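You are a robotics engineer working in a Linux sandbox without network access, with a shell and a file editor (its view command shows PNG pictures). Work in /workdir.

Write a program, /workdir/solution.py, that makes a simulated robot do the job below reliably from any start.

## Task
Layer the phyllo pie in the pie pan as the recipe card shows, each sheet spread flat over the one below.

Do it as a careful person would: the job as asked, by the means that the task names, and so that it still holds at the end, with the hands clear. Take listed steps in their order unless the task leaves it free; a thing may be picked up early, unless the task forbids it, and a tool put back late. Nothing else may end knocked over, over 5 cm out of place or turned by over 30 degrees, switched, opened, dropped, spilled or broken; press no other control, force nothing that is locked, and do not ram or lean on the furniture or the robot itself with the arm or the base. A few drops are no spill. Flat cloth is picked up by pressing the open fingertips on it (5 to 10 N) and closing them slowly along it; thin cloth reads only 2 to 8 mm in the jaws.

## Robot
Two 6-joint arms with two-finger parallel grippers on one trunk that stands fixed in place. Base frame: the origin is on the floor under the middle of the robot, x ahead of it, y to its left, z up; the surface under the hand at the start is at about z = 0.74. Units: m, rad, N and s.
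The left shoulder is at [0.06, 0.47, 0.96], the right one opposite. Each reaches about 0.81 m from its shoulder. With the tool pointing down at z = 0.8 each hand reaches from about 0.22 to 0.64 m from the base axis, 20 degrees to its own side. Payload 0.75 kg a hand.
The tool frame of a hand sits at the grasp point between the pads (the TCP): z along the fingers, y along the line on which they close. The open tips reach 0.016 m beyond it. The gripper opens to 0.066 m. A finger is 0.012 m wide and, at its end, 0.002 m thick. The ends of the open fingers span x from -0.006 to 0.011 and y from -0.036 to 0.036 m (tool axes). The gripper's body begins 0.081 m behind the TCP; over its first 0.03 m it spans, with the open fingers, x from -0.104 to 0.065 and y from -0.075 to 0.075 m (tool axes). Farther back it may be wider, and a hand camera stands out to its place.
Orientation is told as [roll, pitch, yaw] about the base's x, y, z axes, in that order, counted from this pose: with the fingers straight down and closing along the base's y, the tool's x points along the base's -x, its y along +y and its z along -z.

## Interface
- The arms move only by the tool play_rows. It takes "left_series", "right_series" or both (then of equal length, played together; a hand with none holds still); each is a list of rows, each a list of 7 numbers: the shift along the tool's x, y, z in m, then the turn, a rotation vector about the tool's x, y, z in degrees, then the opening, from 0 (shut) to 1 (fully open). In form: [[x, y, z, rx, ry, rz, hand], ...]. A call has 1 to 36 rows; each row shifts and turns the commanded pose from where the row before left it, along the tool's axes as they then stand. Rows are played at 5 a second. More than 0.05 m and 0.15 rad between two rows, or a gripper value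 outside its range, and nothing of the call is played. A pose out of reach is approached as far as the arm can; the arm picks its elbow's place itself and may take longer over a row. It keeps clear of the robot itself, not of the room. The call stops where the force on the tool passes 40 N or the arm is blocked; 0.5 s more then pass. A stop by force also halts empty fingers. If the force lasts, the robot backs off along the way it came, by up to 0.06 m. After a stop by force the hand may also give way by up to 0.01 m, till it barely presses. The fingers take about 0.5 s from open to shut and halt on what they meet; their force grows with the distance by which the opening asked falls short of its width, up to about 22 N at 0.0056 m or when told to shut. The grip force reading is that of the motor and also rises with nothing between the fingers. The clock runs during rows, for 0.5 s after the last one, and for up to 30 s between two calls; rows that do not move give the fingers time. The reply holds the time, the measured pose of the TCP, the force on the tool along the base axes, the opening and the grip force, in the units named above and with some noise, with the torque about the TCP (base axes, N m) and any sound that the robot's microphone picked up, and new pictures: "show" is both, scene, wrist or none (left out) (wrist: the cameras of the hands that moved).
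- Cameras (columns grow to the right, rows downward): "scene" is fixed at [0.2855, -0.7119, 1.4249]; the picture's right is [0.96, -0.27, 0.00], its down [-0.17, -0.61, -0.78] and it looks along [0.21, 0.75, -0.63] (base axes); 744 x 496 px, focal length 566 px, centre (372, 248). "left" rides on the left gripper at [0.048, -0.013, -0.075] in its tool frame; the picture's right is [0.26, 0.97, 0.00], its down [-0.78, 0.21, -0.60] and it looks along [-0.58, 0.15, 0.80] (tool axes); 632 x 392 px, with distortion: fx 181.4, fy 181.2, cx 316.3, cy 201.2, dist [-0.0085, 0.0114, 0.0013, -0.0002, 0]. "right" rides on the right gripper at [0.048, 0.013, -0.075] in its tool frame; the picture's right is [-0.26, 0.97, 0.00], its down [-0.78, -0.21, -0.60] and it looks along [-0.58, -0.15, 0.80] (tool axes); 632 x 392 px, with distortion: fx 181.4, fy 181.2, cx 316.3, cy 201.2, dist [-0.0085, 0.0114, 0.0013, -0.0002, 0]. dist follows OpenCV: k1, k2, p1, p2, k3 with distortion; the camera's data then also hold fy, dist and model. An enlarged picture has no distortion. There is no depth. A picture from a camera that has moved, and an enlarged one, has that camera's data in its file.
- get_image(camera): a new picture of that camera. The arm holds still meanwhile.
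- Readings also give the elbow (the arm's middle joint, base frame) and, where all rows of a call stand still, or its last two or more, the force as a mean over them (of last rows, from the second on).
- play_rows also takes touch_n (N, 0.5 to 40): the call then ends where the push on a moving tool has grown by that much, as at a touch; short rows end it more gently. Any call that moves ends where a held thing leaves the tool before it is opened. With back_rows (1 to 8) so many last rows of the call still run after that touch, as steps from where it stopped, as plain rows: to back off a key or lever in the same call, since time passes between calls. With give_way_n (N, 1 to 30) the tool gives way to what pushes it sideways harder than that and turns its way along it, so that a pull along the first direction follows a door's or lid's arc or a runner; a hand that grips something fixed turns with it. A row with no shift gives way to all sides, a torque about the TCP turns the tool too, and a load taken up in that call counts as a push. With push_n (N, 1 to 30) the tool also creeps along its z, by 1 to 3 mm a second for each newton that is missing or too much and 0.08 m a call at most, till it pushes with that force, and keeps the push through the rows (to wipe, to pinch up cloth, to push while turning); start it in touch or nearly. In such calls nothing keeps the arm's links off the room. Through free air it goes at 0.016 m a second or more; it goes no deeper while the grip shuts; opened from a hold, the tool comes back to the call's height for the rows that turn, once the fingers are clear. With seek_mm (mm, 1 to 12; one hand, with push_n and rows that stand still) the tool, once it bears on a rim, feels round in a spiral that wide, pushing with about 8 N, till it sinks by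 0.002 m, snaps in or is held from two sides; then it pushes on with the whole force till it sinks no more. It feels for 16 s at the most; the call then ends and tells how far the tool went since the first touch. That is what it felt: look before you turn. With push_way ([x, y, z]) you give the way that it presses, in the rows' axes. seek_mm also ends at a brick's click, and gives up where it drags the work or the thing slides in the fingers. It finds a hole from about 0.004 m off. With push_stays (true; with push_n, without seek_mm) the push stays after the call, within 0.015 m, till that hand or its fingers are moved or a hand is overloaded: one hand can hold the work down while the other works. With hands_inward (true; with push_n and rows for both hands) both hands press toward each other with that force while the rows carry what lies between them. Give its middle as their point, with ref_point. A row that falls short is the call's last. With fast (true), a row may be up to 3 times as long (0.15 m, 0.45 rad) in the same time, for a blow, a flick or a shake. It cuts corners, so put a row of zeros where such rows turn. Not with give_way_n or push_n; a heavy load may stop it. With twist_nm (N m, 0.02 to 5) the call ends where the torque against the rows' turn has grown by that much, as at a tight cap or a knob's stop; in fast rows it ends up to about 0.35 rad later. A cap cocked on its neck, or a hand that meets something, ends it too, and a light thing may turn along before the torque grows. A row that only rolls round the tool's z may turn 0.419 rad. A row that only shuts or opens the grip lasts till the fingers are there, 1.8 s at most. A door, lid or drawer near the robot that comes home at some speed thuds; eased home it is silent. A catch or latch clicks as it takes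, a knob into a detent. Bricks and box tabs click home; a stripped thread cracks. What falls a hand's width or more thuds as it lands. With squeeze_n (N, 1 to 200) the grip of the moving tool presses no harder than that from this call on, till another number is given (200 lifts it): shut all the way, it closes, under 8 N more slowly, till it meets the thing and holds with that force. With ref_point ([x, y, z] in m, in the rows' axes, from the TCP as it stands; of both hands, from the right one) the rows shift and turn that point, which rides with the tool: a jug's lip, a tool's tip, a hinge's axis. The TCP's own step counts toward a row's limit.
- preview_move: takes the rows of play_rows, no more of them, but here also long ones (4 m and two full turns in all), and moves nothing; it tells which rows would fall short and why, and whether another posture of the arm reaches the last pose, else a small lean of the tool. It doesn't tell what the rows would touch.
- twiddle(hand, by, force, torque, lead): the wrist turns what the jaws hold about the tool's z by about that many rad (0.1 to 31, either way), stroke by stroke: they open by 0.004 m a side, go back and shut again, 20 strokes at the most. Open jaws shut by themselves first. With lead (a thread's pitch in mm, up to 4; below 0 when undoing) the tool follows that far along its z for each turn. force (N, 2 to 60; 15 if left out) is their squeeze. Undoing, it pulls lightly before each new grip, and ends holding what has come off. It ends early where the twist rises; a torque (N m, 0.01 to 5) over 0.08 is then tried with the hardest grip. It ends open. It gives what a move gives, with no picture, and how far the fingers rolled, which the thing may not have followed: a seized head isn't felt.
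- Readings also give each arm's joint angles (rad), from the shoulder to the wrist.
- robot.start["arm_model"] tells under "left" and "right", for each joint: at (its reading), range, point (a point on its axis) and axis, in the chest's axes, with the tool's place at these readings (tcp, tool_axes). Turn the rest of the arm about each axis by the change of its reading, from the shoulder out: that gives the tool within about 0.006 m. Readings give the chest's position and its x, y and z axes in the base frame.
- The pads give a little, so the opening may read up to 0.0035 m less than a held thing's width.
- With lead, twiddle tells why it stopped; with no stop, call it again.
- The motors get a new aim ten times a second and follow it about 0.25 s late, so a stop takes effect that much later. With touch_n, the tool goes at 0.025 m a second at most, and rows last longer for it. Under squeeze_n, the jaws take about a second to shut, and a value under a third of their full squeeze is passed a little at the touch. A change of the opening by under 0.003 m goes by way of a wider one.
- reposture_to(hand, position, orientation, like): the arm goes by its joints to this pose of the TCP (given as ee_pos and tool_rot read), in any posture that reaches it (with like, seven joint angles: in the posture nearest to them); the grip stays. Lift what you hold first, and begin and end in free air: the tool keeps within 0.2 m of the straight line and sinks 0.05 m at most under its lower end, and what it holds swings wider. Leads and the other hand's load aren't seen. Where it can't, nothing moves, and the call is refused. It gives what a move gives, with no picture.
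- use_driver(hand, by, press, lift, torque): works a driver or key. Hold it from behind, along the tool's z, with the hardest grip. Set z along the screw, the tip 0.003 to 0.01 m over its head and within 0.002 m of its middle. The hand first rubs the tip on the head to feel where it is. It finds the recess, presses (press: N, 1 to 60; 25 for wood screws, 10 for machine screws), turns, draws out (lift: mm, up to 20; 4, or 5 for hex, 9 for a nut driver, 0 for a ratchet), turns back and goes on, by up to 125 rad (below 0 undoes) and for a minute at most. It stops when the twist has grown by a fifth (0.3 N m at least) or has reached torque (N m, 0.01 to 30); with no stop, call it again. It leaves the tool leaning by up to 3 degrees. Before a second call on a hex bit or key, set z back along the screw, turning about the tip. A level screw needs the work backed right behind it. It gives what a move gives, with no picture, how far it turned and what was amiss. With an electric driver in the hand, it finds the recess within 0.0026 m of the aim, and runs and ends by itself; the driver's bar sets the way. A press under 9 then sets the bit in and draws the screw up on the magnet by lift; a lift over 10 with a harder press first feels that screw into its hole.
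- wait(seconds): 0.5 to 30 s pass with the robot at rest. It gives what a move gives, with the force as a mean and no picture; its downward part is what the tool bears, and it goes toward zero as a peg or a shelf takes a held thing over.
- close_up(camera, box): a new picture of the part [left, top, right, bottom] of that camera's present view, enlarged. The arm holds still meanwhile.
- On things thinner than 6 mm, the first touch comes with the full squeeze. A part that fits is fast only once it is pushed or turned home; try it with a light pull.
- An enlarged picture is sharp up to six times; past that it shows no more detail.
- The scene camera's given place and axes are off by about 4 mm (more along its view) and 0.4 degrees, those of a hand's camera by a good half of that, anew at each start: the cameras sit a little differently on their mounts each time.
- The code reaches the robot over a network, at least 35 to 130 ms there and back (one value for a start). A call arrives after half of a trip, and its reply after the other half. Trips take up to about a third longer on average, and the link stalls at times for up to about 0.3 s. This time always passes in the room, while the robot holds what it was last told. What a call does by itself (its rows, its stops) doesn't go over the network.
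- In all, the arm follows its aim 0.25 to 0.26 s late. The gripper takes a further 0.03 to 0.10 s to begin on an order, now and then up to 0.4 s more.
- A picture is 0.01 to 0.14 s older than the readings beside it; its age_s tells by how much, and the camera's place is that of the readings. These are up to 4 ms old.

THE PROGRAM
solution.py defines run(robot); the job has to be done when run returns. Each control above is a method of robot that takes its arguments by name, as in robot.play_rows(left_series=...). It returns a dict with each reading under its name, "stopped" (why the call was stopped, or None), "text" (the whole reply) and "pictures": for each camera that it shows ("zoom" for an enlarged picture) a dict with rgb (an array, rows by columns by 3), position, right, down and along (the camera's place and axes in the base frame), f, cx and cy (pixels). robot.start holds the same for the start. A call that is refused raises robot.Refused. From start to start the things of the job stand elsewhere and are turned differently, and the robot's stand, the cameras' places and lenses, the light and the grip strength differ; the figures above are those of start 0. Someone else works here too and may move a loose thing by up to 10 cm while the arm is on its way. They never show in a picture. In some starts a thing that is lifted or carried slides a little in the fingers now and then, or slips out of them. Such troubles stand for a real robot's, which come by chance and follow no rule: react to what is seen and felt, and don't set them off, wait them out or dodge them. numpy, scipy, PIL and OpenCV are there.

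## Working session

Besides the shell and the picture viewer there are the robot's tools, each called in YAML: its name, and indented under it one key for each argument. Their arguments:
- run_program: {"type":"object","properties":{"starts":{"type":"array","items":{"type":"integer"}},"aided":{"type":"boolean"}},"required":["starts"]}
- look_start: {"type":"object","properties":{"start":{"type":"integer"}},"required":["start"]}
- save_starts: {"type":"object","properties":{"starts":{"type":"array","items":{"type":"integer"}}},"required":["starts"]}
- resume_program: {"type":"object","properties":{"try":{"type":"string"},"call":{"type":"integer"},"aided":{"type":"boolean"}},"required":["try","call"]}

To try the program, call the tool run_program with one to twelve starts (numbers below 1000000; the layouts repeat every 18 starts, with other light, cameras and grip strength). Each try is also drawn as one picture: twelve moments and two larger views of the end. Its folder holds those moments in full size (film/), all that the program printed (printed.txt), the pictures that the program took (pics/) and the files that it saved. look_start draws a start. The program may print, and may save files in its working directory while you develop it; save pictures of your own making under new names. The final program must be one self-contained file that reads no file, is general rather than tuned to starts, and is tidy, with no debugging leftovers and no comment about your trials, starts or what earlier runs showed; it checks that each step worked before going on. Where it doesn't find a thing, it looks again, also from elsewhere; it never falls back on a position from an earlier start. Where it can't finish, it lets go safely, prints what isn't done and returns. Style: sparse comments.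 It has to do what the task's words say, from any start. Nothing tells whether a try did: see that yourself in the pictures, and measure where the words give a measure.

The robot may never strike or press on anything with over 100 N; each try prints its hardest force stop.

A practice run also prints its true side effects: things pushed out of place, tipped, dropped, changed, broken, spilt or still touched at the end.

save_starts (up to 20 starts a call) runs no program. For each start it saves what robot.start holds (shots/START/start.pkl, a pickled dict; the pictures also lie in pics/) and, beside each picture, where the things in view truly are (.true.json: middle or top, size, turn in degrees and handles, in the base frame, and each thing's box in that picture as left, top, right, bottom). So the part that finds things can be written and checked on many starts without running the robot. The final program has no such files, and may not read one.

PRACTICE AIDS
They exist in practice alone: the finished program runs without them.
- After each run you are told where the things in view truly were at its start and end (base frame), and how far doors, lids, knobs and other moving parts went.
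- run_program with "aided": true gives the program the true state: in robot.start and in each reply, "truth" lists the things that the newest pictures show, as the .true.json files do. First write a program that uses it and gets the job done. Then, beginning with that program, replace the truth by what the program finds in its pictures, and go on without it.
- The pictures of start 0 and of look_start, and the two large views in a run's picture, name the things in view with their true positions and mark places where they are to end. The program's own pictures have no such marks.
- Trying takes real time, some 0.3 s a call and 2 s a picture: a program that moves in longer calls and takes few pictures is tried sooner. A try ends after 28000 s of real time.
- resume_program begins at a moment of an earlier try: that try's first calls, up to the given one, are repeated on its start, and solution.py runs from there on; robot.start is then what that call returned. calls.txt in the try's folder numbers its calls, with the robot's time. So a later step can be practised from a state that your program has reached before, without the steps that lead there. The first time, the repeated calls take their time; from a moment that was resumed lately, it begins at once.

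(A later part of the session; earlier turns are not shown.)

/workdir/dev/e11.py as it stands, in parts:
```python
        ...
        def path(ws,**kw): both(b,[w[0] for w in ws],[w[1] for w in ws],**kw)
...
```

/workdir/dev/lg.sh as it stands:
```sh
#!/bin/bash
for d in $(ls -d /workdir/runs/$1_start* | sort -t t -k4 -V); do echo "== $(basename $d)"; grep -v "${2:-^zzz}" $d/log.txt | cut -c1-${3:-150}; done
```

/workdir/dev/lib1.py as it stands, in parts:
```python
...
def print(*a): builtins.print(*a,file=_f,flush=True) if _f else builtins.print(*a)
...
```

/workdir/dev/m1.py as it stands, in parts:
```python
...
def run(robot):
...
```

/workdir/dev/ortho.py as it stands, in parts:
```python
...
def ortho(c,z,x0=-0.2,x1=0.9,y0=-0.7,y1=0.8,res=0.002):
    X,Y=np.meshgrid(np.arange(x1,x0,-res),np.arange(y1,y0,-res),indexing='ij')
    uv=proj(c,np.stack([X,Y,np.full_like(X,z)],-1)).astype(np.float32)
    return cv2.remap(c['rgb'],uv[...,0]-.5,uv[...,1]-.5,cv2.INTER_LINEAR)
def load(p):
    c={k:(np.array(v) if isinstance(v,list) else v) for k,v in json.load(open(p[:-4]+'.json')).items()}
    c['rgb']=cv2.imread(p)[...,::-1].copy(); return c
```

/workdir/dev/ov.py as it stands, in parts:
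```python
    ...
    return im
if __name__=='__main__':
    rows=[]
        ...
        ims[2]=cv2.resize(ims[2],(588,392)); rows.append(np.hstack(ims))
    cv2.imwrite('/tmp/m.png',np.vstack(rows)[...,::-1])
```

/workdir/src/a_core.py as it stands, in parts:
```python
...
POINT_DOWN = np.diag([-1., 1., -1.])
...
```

run_program:
  starts: [28,31,23,18]
  aided: true

```text
start 28: the program crashed; ended at 100 s after 67 calls; force stops 0; side effects: none; picture: runs/020_start28/film.png
truly, at the start (base frame, m): half phyllo sheet middle [0.472, -0.262, 0.77], its own corners [[0.387, -0.138, 0.763], [0.33, -0.307, 0.763], [0.558, -0.385, 0.77], [0.616, -0.217, 0.77]], 100% lying open; half phyllo sheet middle [0.484, -0.229, 0.77], its own corners [[0.399, -0.106, 0.762], [0.341, -0.274, 0.763], [0.57, -0.352, 0.771], [0.627, -0.184, 0.77]], 100% lying open; half phyllo sheet middle [0.495, -0.195, 0.77], its own corners [[0.41, -0.072, 0.762], [0.352, -0.241, 0.764], [0.581, -0.319, 0.771], [0.639, -0.151, 0.77]], 100% lying open; butter pat middle [0.449, 0.283, 0.753], turned -161.0 degrees; butter pat middle [0.602, 0.287, 0.745], turned -123.0 degrees; feta slice middle [0.561, 0.392, 0.751], turned 132.0 degrees; feta slice middle [0.371, 0.487, 0.75], turned -51.0 degrees; pie pan middle [0.534, 0.085, 0.752], turned -97.0 degrees; filling board middle [0.441, 0.361, 0.744], turned -90.0 degrees; dough board middle [0.503, -0.235, 0.755], turned -109.0 degrees
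truly, at the end (base frame, m): half phyllo sheet middle [0.472, -0.262, 0.77], its own corners [[0.387, -0.138, 0.763], [0.33, -0.307, 0.763], [0.558, -0.385, 0.77], [0.616, -0.217, 0.77]], 100% lying open; half phyllo sheet middle [0.484, -0.229, 0.77], its own corners [[0.399, -0.106, 0.761], [0.341, -0.274, 0.764], [0.57, -0.352, 0.771], [0.627, -0.184, 0.77]], 100% lying open; half phyllo sheet middle [0.532, 0.076, 0.744], its own corners [[0.424, 0.18, 0.746], [0.399, 0.004, 0.744], [0.64, -0.029, 0.744], [0.665, 0.147, 0.744]], 100% lying open; butter pat middle [0.583, 0.072, 0.749], turned 128.0 degrees; butter pat middle [0.486, 0.09, 0.749], turned 171.0 degrees; feta slice middle [0.562, 0.392, 0.751], turned 132.0 degrees; feta slice middle [0.372, 0.488, 0.75], turned -51.0 degrees; pie pan middle [0.534, 0.085, 0.752], turned -97.0 degrees
Traceback (most recent call last):
  File "solution.py", line 395, in run
    pan,board=tpan(T),tboard(T); S=[t for t in things(T,'sheet') if not within(pan,PAN,np.array(t['centre']))]
                      ~~~~~~^^^
  File "solution.py", line 347, in tboard
    def tboard(T): t=things(T,'dough board')[0]; return tpose(t,off=np.pi/2*(t['size'][0]>0.25))
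                     ~~~~~~~~~~~~~~~~~~~~~~~^^^
IndexError: list index out of range

start 31: the program crashed; ended at 6 s after 7 calls; force stops 0; side effects: none; picture: runs/020_start31/film.png
truly, at the start (base frame, m): half phyllo sheet middle [0.479, -0.186, 0.77], its own corners [[0.339, -0.133, 0.763], [0.387, -0.304, 0.763], [0.62, -0.239, 0.77], [0.572, -0.067, 0.77]], 100% lying open; half phyllo sheet middle [0.47, -0.152, 0.77], its own corners [[0.33, -0.099, 0.762], [0.378, -0.27, 0.763], [0.611, -0.205, 0.771], [0.562, -0.033, 0.77]], 100% lying open; half phyllo sheet middle [0.46, -0.118, 0.77], its own corners [[0.32, -0.065, 0.762], [0.368, -0.237, 0.764], [0.601, -0.171, 0.771], [0.553, 0.0, 0.77]], 100% lying open; butter pat middle [0.391, 0.333, 0.753], turned -59.0 degrees; butter pat middle [0.378, 0.539, 0.749], turned 2.0 degrees; feta slice middle [0.311, 0.43, 0.753], turned 143.0 degrees; feta slice middle [0.435, 0.435, 0.753], turned -124.0 degrees; pie pan middle [0.45, 0.163, 0.752], turned -94.0 degrees; filling board middle [0.372, 0.422, 0.744], turned -91.0 degrees; dough board middle [0.489, -0.147, 0.755], turned -74.0 degrees
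truly, at the end (base frame, m): half phyllo sheet middle [0.479, -0.186, 0.77], its own corners [[0.339, -0.133, 0.763], [0.387, -0.304, 0.763], [0.62, -0.239, 0.77], [0.572, -0.067, 0.77]], 100% lying open; half phyllo sheet middle [0.47, -0.152, 0.77], its own corners [[0.33, -0.099, 0.762], [0.378, -0.27, 0.763], [0.611, -0.205, 0.771], [0.562, -0.033, 0.77]], 100% lying open; half phyllo sheet middle [0.46, -0.118, 0.77], its own corners [[0.32, -0.065, 0.762], [0.368, -0.237, 0.764], [0.601, -0.171, 0.771], [0.553, 0.0, 0.77]], 100% lying open; butter pat middle [0.391, 0.333, 0.753], turned -59.0 degrees; butter pat middle [0.378, 0.539, 0.749], turned 2.0 degrees; feta slice middle [0.311, 0.43, 0.753], turned 143.0 degrees; feta slice middle [0.435, 0.435, 0.753], turned -124.0 degrees; pie pan middle [0.45, 0.163, 0.752], turned -94.0 degrees
Traceback (most recent call last):
  File "solution.py", line 395, in run
    pan,board=tpan(T),tboard(T); S=[t for t in things(T,'sheet') if not within(pan,PAN,np.array(t['centre']))]
                      ~~~~~~^^^
  File "solution.py", line 347, in tboard
    def tboard(T): t=things(T,'dough board')[0]; return tpose(t,off=np.pi/2*(t['size'][0]>0.25))
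                     ~~~~~~~~~~~~~~~~~~~~~~~^^^
IndexError: list index out of range

start 23: the program ran to its end; ended at 254 s after 151 calls; force stops 0; side effects: none; picture: runs/020_start23/film.png
truly, at the start (base frame, m): half phyllo sheet middle [0.387, -0.363, 0.77], its own corners [[0.263, -0.279, 0.763], [0.27, -0.457, 0.763], [0.512, -0.447, 0.77], [0.504, -0.269, 0.77]], 100% lying open; half phyllo sheet middle [0.385, -0.328, 0.77], its own corners [[0.262, -0.245, 0.762], [0.269, -0.422, 0.763], [0.51, -0.412, 0.771], [0.503, -0.234, 0.77]], 100% lying open; half phyllo sheet middle [0.384, -0.293, 0.77], its own corners [[0.26, -0.21, 0.762], [0.267, -0.387, 0.764], [0.509, -0.377, 0.771], [0.501, -0.199, 0.77]], 100% lying open; butter pat middle [0.285, 0.137, 0.745], turned -105.0 degrees; butter pat middle [0.583, 0.34, 0.753], turned -33.0 degrees; feta slice middle [0.321, 0.291, 0.745], turned -64.0 degrees; feta slice middle [0.578, 0.145, 0.753], turned -166.0 degrees; pie pan middle [0.472, -0.052, 0.752], turned -90.0 degrees; dough board middle [0.405, -0.327, 0.755], turned -88.0 degrees; filling board middle [0.511, 0.243, 0.744], turned -91.0 degrees
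truly, at the end (base frame, m): half phyllo sheet middle [0.385, -0.365, 0.769], its own corners [[0.264, -0.285, 0.749], [0.274, -0.463, 0.755], [0.512, -0.445, 0.77], [0.498, -0.267, 0.77]], 100% lying open; half phyllo sheet middle [0.468, -0.067, 0.75], its own corners [[0.399, 0.018, 0.751], [0.448, -0.072, 0.745], [0.58, -0.159, 0.751], [0.581, 0.015, 0.746]], 85% lying open; half phyllo sheet middle [0.488, -0.047, 0.746], its own corners [[0.38, 0.037, 0.775], [0.366, -0.133, 0.744], [0.609, -0.135, 0.744], [0.607, 0.043, 0.744]], 100% lying open; butter pat middle [0.285, 0.137, 0.745], turned -105.0 degrees; feta slice middle [0.425, -0.043, 0.754], turned -175.0 degrees; feta slice middle [0.531, -0.046, 0.76], turned -145.0 degrees; pie pan middle [0.472, -0.052, 0.752], turned -90.0 degrees; dough board middle [0.408, -0.329, 0.755], turned -88.0 degrees

start 18: the program ran to its end; ended at 101 s after 67 calls; force stops 0; side effects: none; picture: runs/020_start18/film.png
truly, at the start (base frame, m): half phyllo sheet middle [0.427, -0.329, 0.77], its own corners [[0.341, -0.206, 0.763], [0.284, -0.375, 0.763], [0.514, -0.452, 0.77], [0.57, -0.283, 0.77]], 100% lying open; half phyllo sheet middle [0.438, -0.296, 0.77], its own corners [[0.352, -0.173, 0.762], [0.295, -0.342, 0.763], [0.525, -0.419, 0.771], [0.581, -0.25, 0.77]], 100% lying open; half phyllo sheet middle [0.449, -0.263, 0.77], its own corners [[0.363, -0.14, 0.762], [0.306, -0.309, 0.764], [0.536, -0.385, 0.771], [0.592, -0.217, 0.77]], 100% lying open; butter pat middle [0.549, 0.219, 0.753], turned -139.0 degrees; butter pat middle [0.591, 0.323, 0.749], turned 65.0 degrees; feta slice middle [0.331, 0.189, 0.745], turned 46.0 degrees; feta slice middle [0.307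, 0.293, 0.745], turned -49.0 degrees; pie pan middle [0.462, -0.002, 0.752], turned -89.0 degrees; dough board middle [0.457, -0.302, 0.755], turned -109.0 degrees; filling board middle [0.48, 0.272, 0.744], turned -65.0 degrees
truly, at the end (base frame, m): half phyllo sheet middle [0.427, -0.329, 0.77], its own corners [[0.341, -0.206, 0.764], [0.284, -0.375, 0.763], [0.514, -0.452, 0.77], [0.57, -0.283, 0.77]], 100% lying open; half phyllo sheet middle [0.438, -0.296, 0.77], its own corners [[0.351, -0.173, 0.765], [0.295, -0.342, 0.764], [0.525, -0.419, 0.771], [0.581, -0.25, 0.77]], 100% lying open; half phyllo sheet middle [0.478, -0.271, 0.77], its own corners [[0.39, -0.149, 0.77], [0.335, -0.318, 0.772], [0.565, -0.393, 0.765], [0.62, -0.224, 0.766]], 100% lying open; butter pat middle [0.512, -0.003, 0.749], turned -152.0 degrees; butter pat middle [0.412, -0.005, 0.749], turned -2.0 degrees; feta slice middle [0.331, 0.189, 0.745], turned 46.0 degrees; feta slice middle [0.307, 0.293, 0.745], turned -49.0 degrees; pie pan middle [0.462, -0.002, 0.752], turned -89.0 degrees; dough board middle [0.457, -0.302, 0.755], turned -109.0 degrees
```

```bash
cd /workdir; dev/lg.sh 020; cat > dev/ds.py <<'E'
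import pickle,cv2,numpy as np,glob
def data(run):
    f=open(glob.glob(f'/workdir/runs/{run}*/data.pkl')[0] if not run.endswith('pkl') else run,'rb'); out=[]
    while True:
        try: d=pickle.load(f)
        except EOFError: break
        d['pic']['rgb']=cv2.imdecode(d['pic']['rgb'],1); out.append(d)
    return out
def sheet(ims,cols,W=460,out='/tmp/m.png'):
    ims=[cv2.resize(i,(W,int(W*i.shape[0]/i.shape[1])),interpolation=cv2.INTER_AREA) for i in ims]; H=max(i.shape[0] for i in ims)
    ims=[np.pad(i,((0,H-i.shape[0]),(0,0),(0,0))) for i in ims]+[np.zeros((H,W,3),np.uint8)]*(-len(ims)%cols)
    cv2.imwrite(out,np.vstack([np.hstack(ims[i:i+cols]) for i in range(0,len(ims),cols)])[...,::-1])
def lab(im,t): im=im.copy(); cv2.putText(im,t,(4,im.shape[0]-8),0,0.7,(0,255,0),2); return im
if __name__=='__main__':
    import sys,re
    ims=[lab(d['pic']['rgb'],'%s %s %s'%(r[-2:],d['tag'],d['cam'][0])) for r in sys.argv[3:] for d in data(r) if re.search(sys.argv[2],d['tag']+' '+d['cam'])]
    print(len(ims)); sheet(ims,int(sys.argv[1]),1840//int(sys.argv[1]))
E
python dev/ds.py 4 '^(survey0 [lr]|high0|hover0|low0|under0|lifted0|in0|laid0|butterhover)' 020_start28 | head
```

```text
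== 020_start18
pan [ 0.462  -0.002   0.0175]
0 r+1 c 35 s-10,73 g0,51 e20,40 h0
  w 0.0002 0.0002 open 1.00 short 0 mid 11,-269 yaw -19 z [26 28 21 22] t 44
   butter 0 pitch 70 70 ez 2 Fz 11 w 0.0335 0.0331 [ 0. -2. -1.] 0
   butter 12 pitch 90 90 ez 1 Fz 6 w 0.034 0.0336 [-0. -2. -1.] 0
SHEETS ON BOARD 3
== 020_start23
pan [ 0.472 -0.052  0.   ]
0 r-1 c 26 s-60,65 g-30,65 e-20,40 h0
  w 0.0015 0.0014 open 1.00 short -14 mid 3,0 yaw 6 z [30  6  0  0] t 49
   butter 0 pitch 60 55 ez -1 Fz 3 w 0.0328 0.0328 [ 3.  9. -1.] 0
   butter 0 pitch 75 75 ez 1 Fz 14 w 0.063 0.0367 [122.   6.  -1.] 0
1 r-1 c 25 s-60,65 g-30,65 e-20,35 h0
  w 0.0015 0.0015 open 0.83 short -143 mid 27,1 yaw -16 z [10  2 12  2] t 152
   feta 0 pitch 60 55 ez 1 Fz 2 w 0.0411 0.0411 [ 8.  5. -1.] 2
   feta 0 pitch 75 75 ez 1 Fz 22 w 0.0408 0.0407 [ 3.  9. -7.] 5
2 r-1 c 23 s-60,65 g-20,65 e-20,35 h0
  w 0.0 0.0 open 1.00 short -6 mid -85,-313 yaw 4 z [ 5 11 26 26] t 254
== 020_start28
pan [ 0.534   0.085  -0.1222]
0 l-1 c 11 s-10,40 g-10,35 e10,40 h0
  w 0.0017 0.0017 open 1.00 short 0 mid 1,-4 yaw 0 z [1 0 0 0] t 42
   butter 0 pitch 70 70 ez -1 Fz 4 w 0.0331 0.0331 [-1. -7. -1.] 0
   butter 0 pitch 90 90 ez -1 Fz 9 w 0.0331 0.0328 [ 2. -1. -1.] 0
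== 020_start31
pan [ 0.45    0.163  -0.0698]
14
```

View /tmp/m.png

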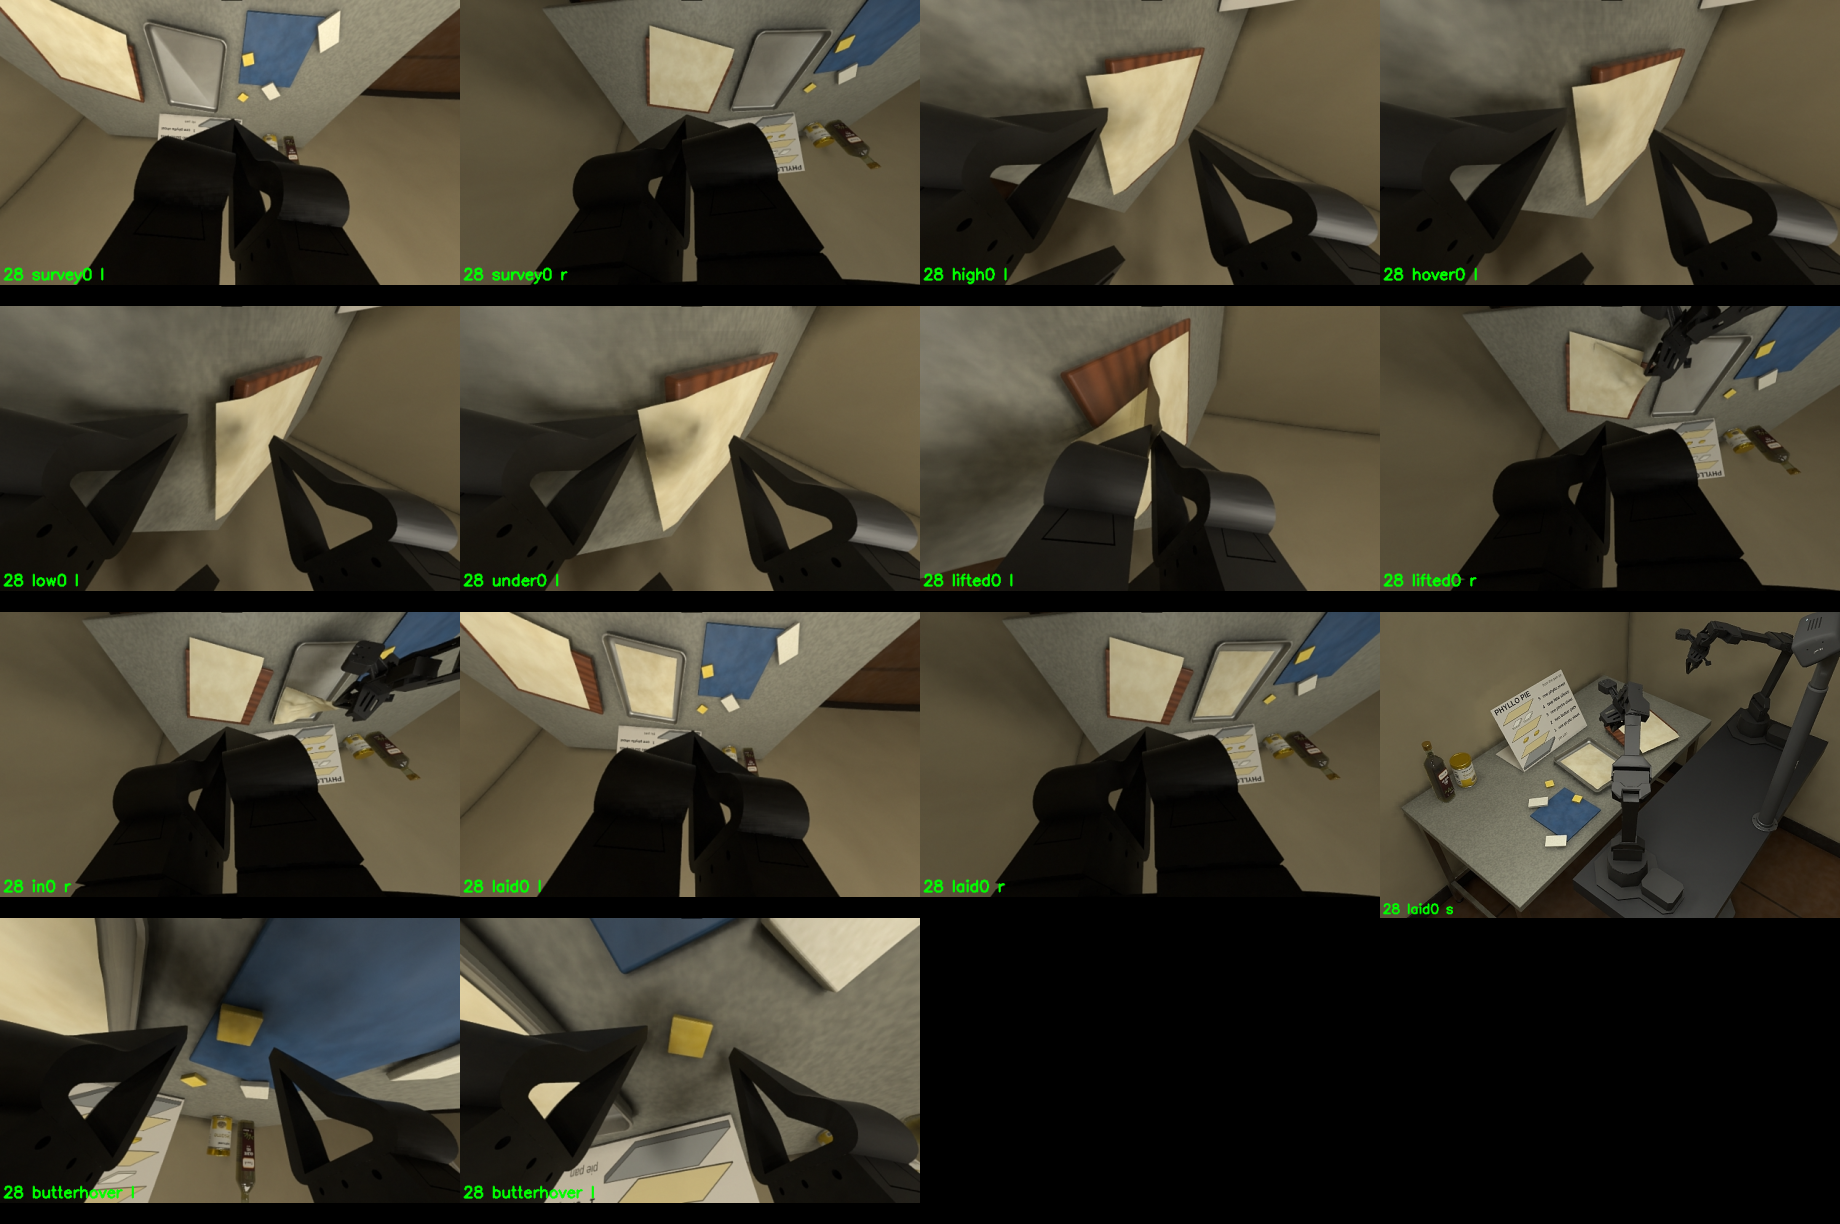

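```bash
cd /workdir; cat > /tmp/v.py <<'E'
import sys; sys.path.insert(0,'/workdir/dev')
from ds import *; from ortho import *
ims=[]
for r,tag in (('020_start28','survey0'),('020_start31','survey0'),('020_start23','survey0'),('020_start18','survey0'),('020_start23','laid0')):
    for d in data(r):
        if d['tag']==tag:
            T=[t for x in data(r)[:6] for t in x['truth'] if 'pan' in t['name']][0]; x,y=T['centre'][:2]
            ims.append(lab(ortho(d['pic'],0.764,x-0.2,x+0.2,y-0.18,y+0.18,0.001),r[-2:]+d['cam']))
sheet(ims,5,368)
print({k:(v if not hasattr(v,'shape') else v.shape) for k,v in d['pic'].items()})
E
python /tmp/v.py
```

```text
{'position': (3,), 'right': (3,), 'down': (3,), 'along': (3,), 'f': 681.4, 'cx': 372.0, 'cy': 248.0, 'age_s': 0.024, 'rgb': (496, 744, 3)}
```

View /tmp/m.png

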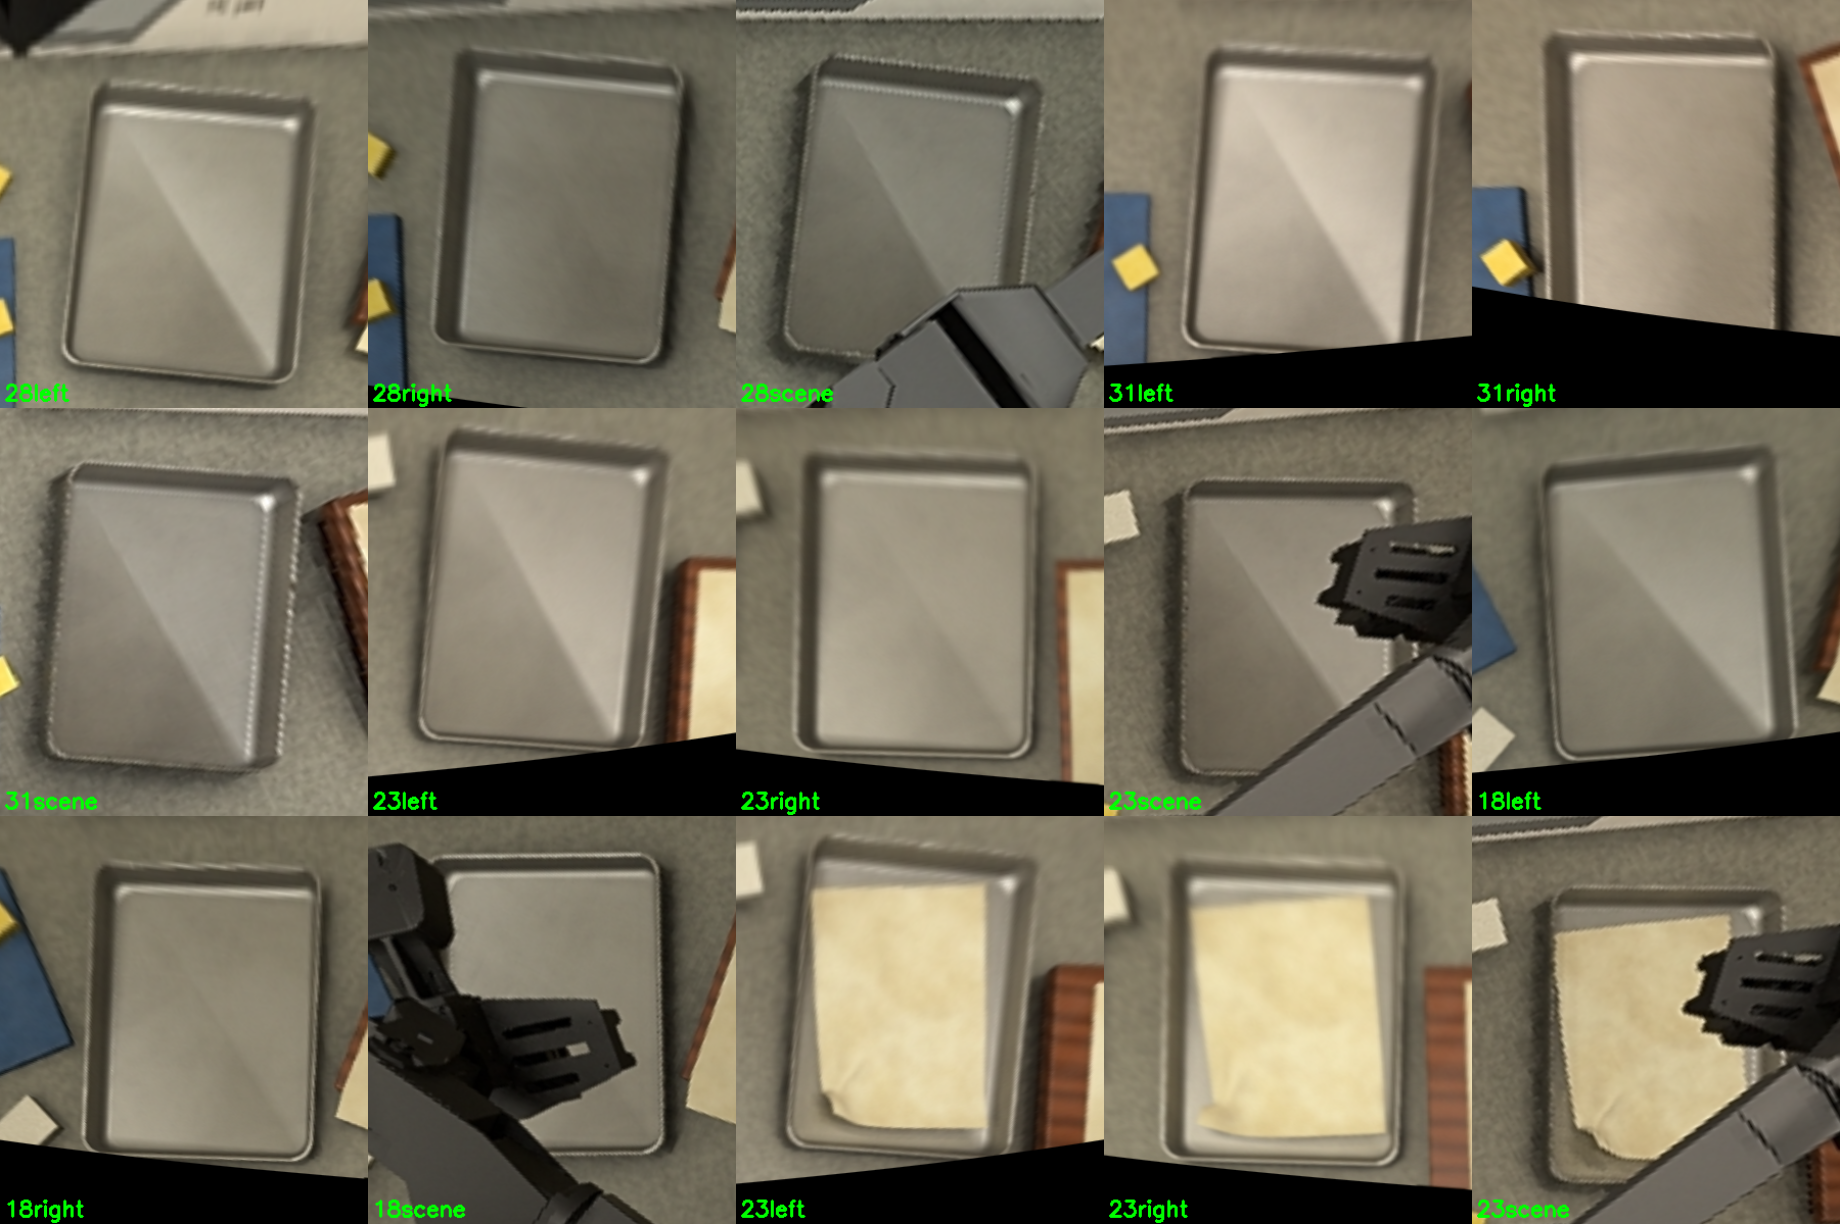

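```bash
cd /workdir; cat > /tmp/v.py <<'E'
import sys; sys.path.insert(0,'/workdir/dev')
from ds import *; from ortho import *
D=[d for r in ('020_start28','020_start31','020_start23','020_start18') for d in data(r)]
ims=[]
print(sorted({(d['cam'],d['pic']['f'],d['pic']['cx'],d['pic']['cy']) for d in D}))
for cam in('left','right'):
    for lo,hi in((0,0.003),(0.064,0.07)):
        L=[d['pic'] for d in D if d['cam']==cam and lo<=d['read'][cam+'_width']<=hi]
        if lo: L+=[load(f'/workdir/shots/{s}/pics/000_{cam}.png') for s in range(18)]
        x,y=np.meshgrid(np.arange(-1.8,1.8,0.005),np.arange(-0.5,0.7,0.005))
        S=[cv2.remap(c['rgb'].mean(2).astype('f4'),(x*c['f']+c['cx']-.5).astype('f4'),(y*c['f']+c['cy']-.5).astype('f4'),1) for c in L]
        m=np.mean([s<45 for s in S],0); im=cv2.cvtColor((255-m*255).astype('u1'),cv2.COLOR_GRAY2RGB)
        for g in np.arange(-1.5,1.6,0.25): cv2.line(im,(int((g+1.8)/.005),0),(int((g+1.8)/.005),240),(255,0,0) if abs(g)<.01 else (0,160,255),1)
        for g in np.arange(-.25,.7,0.25): cv2.line(im,(0,int((g+.5)/.005)),(720,int((g+.5)/.005)),(255,0,0) if abs(g)<.01 else (0,160,255),1)
        ims.append(im); print(len(L))
sheet(ims,2,900)
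E
python /tmp/v.py
```

```text
[('left', 181.4, 316.3, 201.2), ('right', 181.4, 316.3, 201.2), ('scene', 681.4, 372.0, 248.0)]
27
42
23
38
```

View /tmp/m.png

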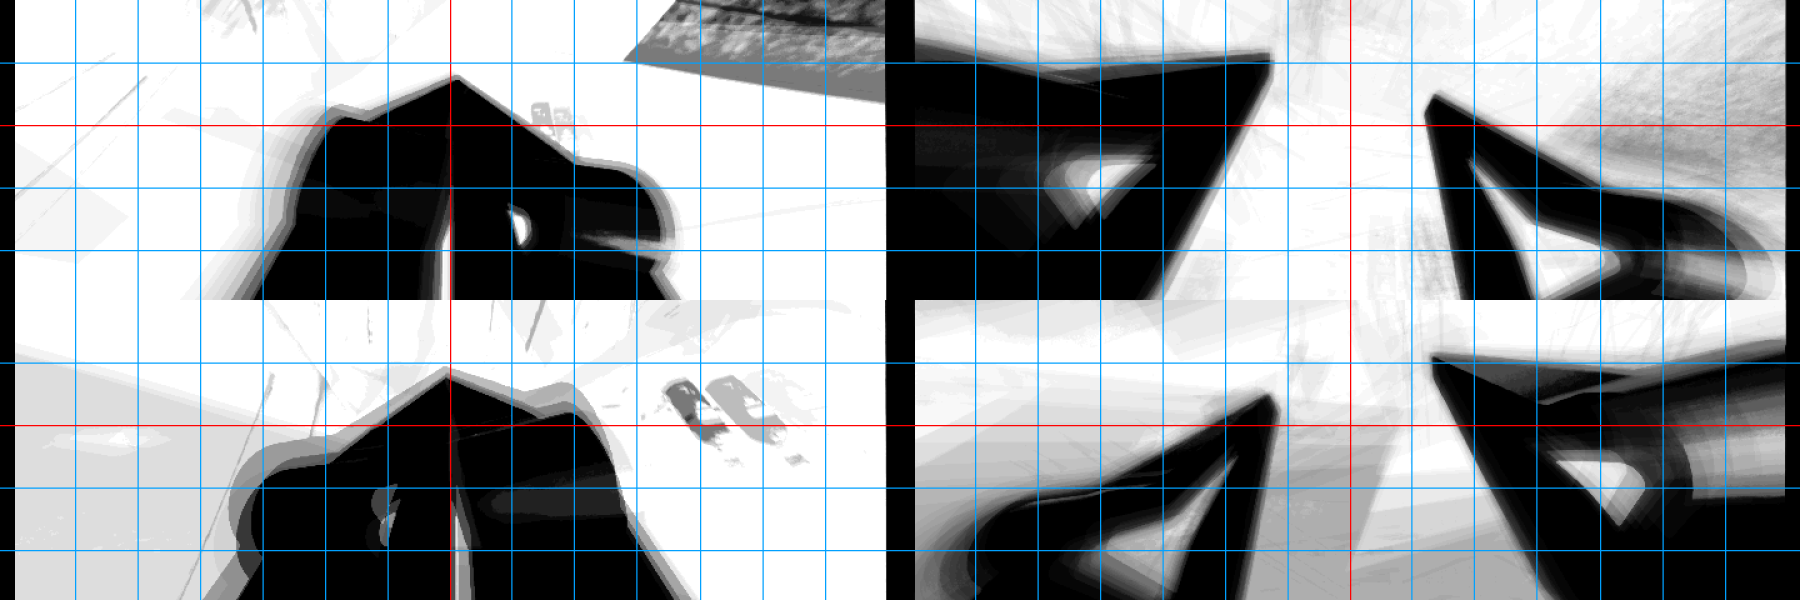

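save_starts:
  starts: [40,59,77,100,333,1001,5003,77777,123456,999999]

```text
shots/40: start.pkl, pics/000_scene.true.json, pics/000_right.true.json, pics/000_left.true.json
shots/59: start.pkl, pics/000_scene.true.json, pics/000_right.true.json, pics/000_left.true.json
shots/77: start.pkl, pics/000_scene.true.json, pics/000_right.true.json, pics/000_left.true.json
shots/100: start.pkl, pics/000_scene.true.json, pics/000_right.true.json, pics/000_left.true.json
shots/333: start.pkl, pics/000_scene.true.json, pics/000_right.true.json, pics/000_left.true.json
shots/1001: start.pkl, pics/000_scene.true.json, pics/000_right.true.json, pics/000_left.true.json
shots/5003: start.pkl, pics/000_scene.true.json, pics/000_right.true.json, pics/000_left.true.json
shots/77777: start.pkl, pics/000_scene.true.json, pics/000_right.true.json, pics/000_left.true.json
shots/123456: start.pkl, pics/000_scene.true.json, pics/000_right.true.json, pics/000_left.true.json
shots/999999: start.pkl, pics/000_scene.true.json, pics/000_right.true.json, pics/000_left.true.json
```

```bash
cd /workdir; cat > /tmp/v.py <<'E'
import sys,pickle,glob
exec(open('/workdir/src/a_core.py').read())
np.set_printoptions(precision=3,suppress=True,linewidth=200)
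for s in (0,1,7,40,59,77,100,333,1001,5003,77777,123456,999999):
    st=pickle.load(open(f'/workdir/shots/{s}/start.pkl','rb')); c=st['pictures']['left']; sc=st['pictures']['scene']
    R=Rotation.from_euler('xyz',st['left_tool_rot']).as_matrix()@POINT_DOWN
    print(s,c['f'],c['cx'],c['cy'],c['rgb'].shape[:2],R.T@(c['position']-st['left_ee_pos']),R.T@c['along'],'scene',sc['f'],np.array(sc['position']),np.array(st['arm_model']['left']['joints'][1]['point']) if 'joints' in st['arm_model']['left'] else '')
E
python /tmp/v.py
```

```text
0 181.4 316.3 201.2 (392, 632) [ 0.048 -0.013 -0.075] [-0.576  0.151  0.803] scene 566.4 [ 0.285 -0.712  1.425] 
1 181.4 316.3 201.2 (392, 632) [ 0.048 -0.012 -0.075] [-0.577  0.152  0.802] scene 529.6 [ 0.105 -0.326  1.65 ] 
7 181.4 316.3 201.2 (392, 632) [ 0.047 -0.013 -0.075] [-0.577  0.152  0.803] scene 681.4 [-0.424  1.146  1.905] 
40 181.4 316.3 201.2 (392, 632) [ 0.048 -0.012 -0.075] [-0.577  0.153  0.802] scene 598.3 [0.234 0.79  1.451] 
59 181.4 316.3 201.2 (392, 632) [ 0.048 -0.013 -0.075] [-0.577  0.153  0.802] scene 681.4 [-0.178  1.106  1.969] 
77 181.4 316.3 201.2 (392, 632) [ 0.048 -0.012 -0.075] [-0.575  0.153  0.804] scene 548.6 [ 0.271 -0.747  1.434] 
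100 181.4 316.3 201.2 (392, 632) [ 0.048 -0.013 -0.075] [-0.576  0.154  0.803] scene 681.4 [-0.374  1.076  2.044] 
333 181.4 316.3 201.2 (392, 632) [ 0.048 -0.013 -0.075] [-0.577  0.153  0.802] scene 681.4 [-0.15   1.091  2.14 ] 
1001 181.4 316.3 201.2 (392, 632) [ 0.047 -0.012 -0.075] [-0.577  0.153  0.802] scene 681.4 [-0.097  0.997  1.503] 
5003 181.4 316.3 201.2 (392, 632) [ 0.048 -0.012 -0.075] [-0.577  0.152  0.803] scene 529.1 [ 0.379 -0.801  1.396] 
77777 181.4 316.3 201.2 (392, 632) [ 0.049 -0.013 -0.075] [-0.578  0.154  0.802] scene 468.1 [ 0.133 -0.59   1.582] 
123456 181.4 316.3 201.2 (392, 632) [ 0.048 -0.013 -0.075] [-0.577  0.154  0.802] scene 681.4 [-0.086 -0.494  1.865] 
999999 181.4 316.3 201.2 (392, 632) [ 0.047 -0.013 -0.075] [-0.578  0.153  0.802] scene 681.4 [-0.822  1.236  2.308] 
```

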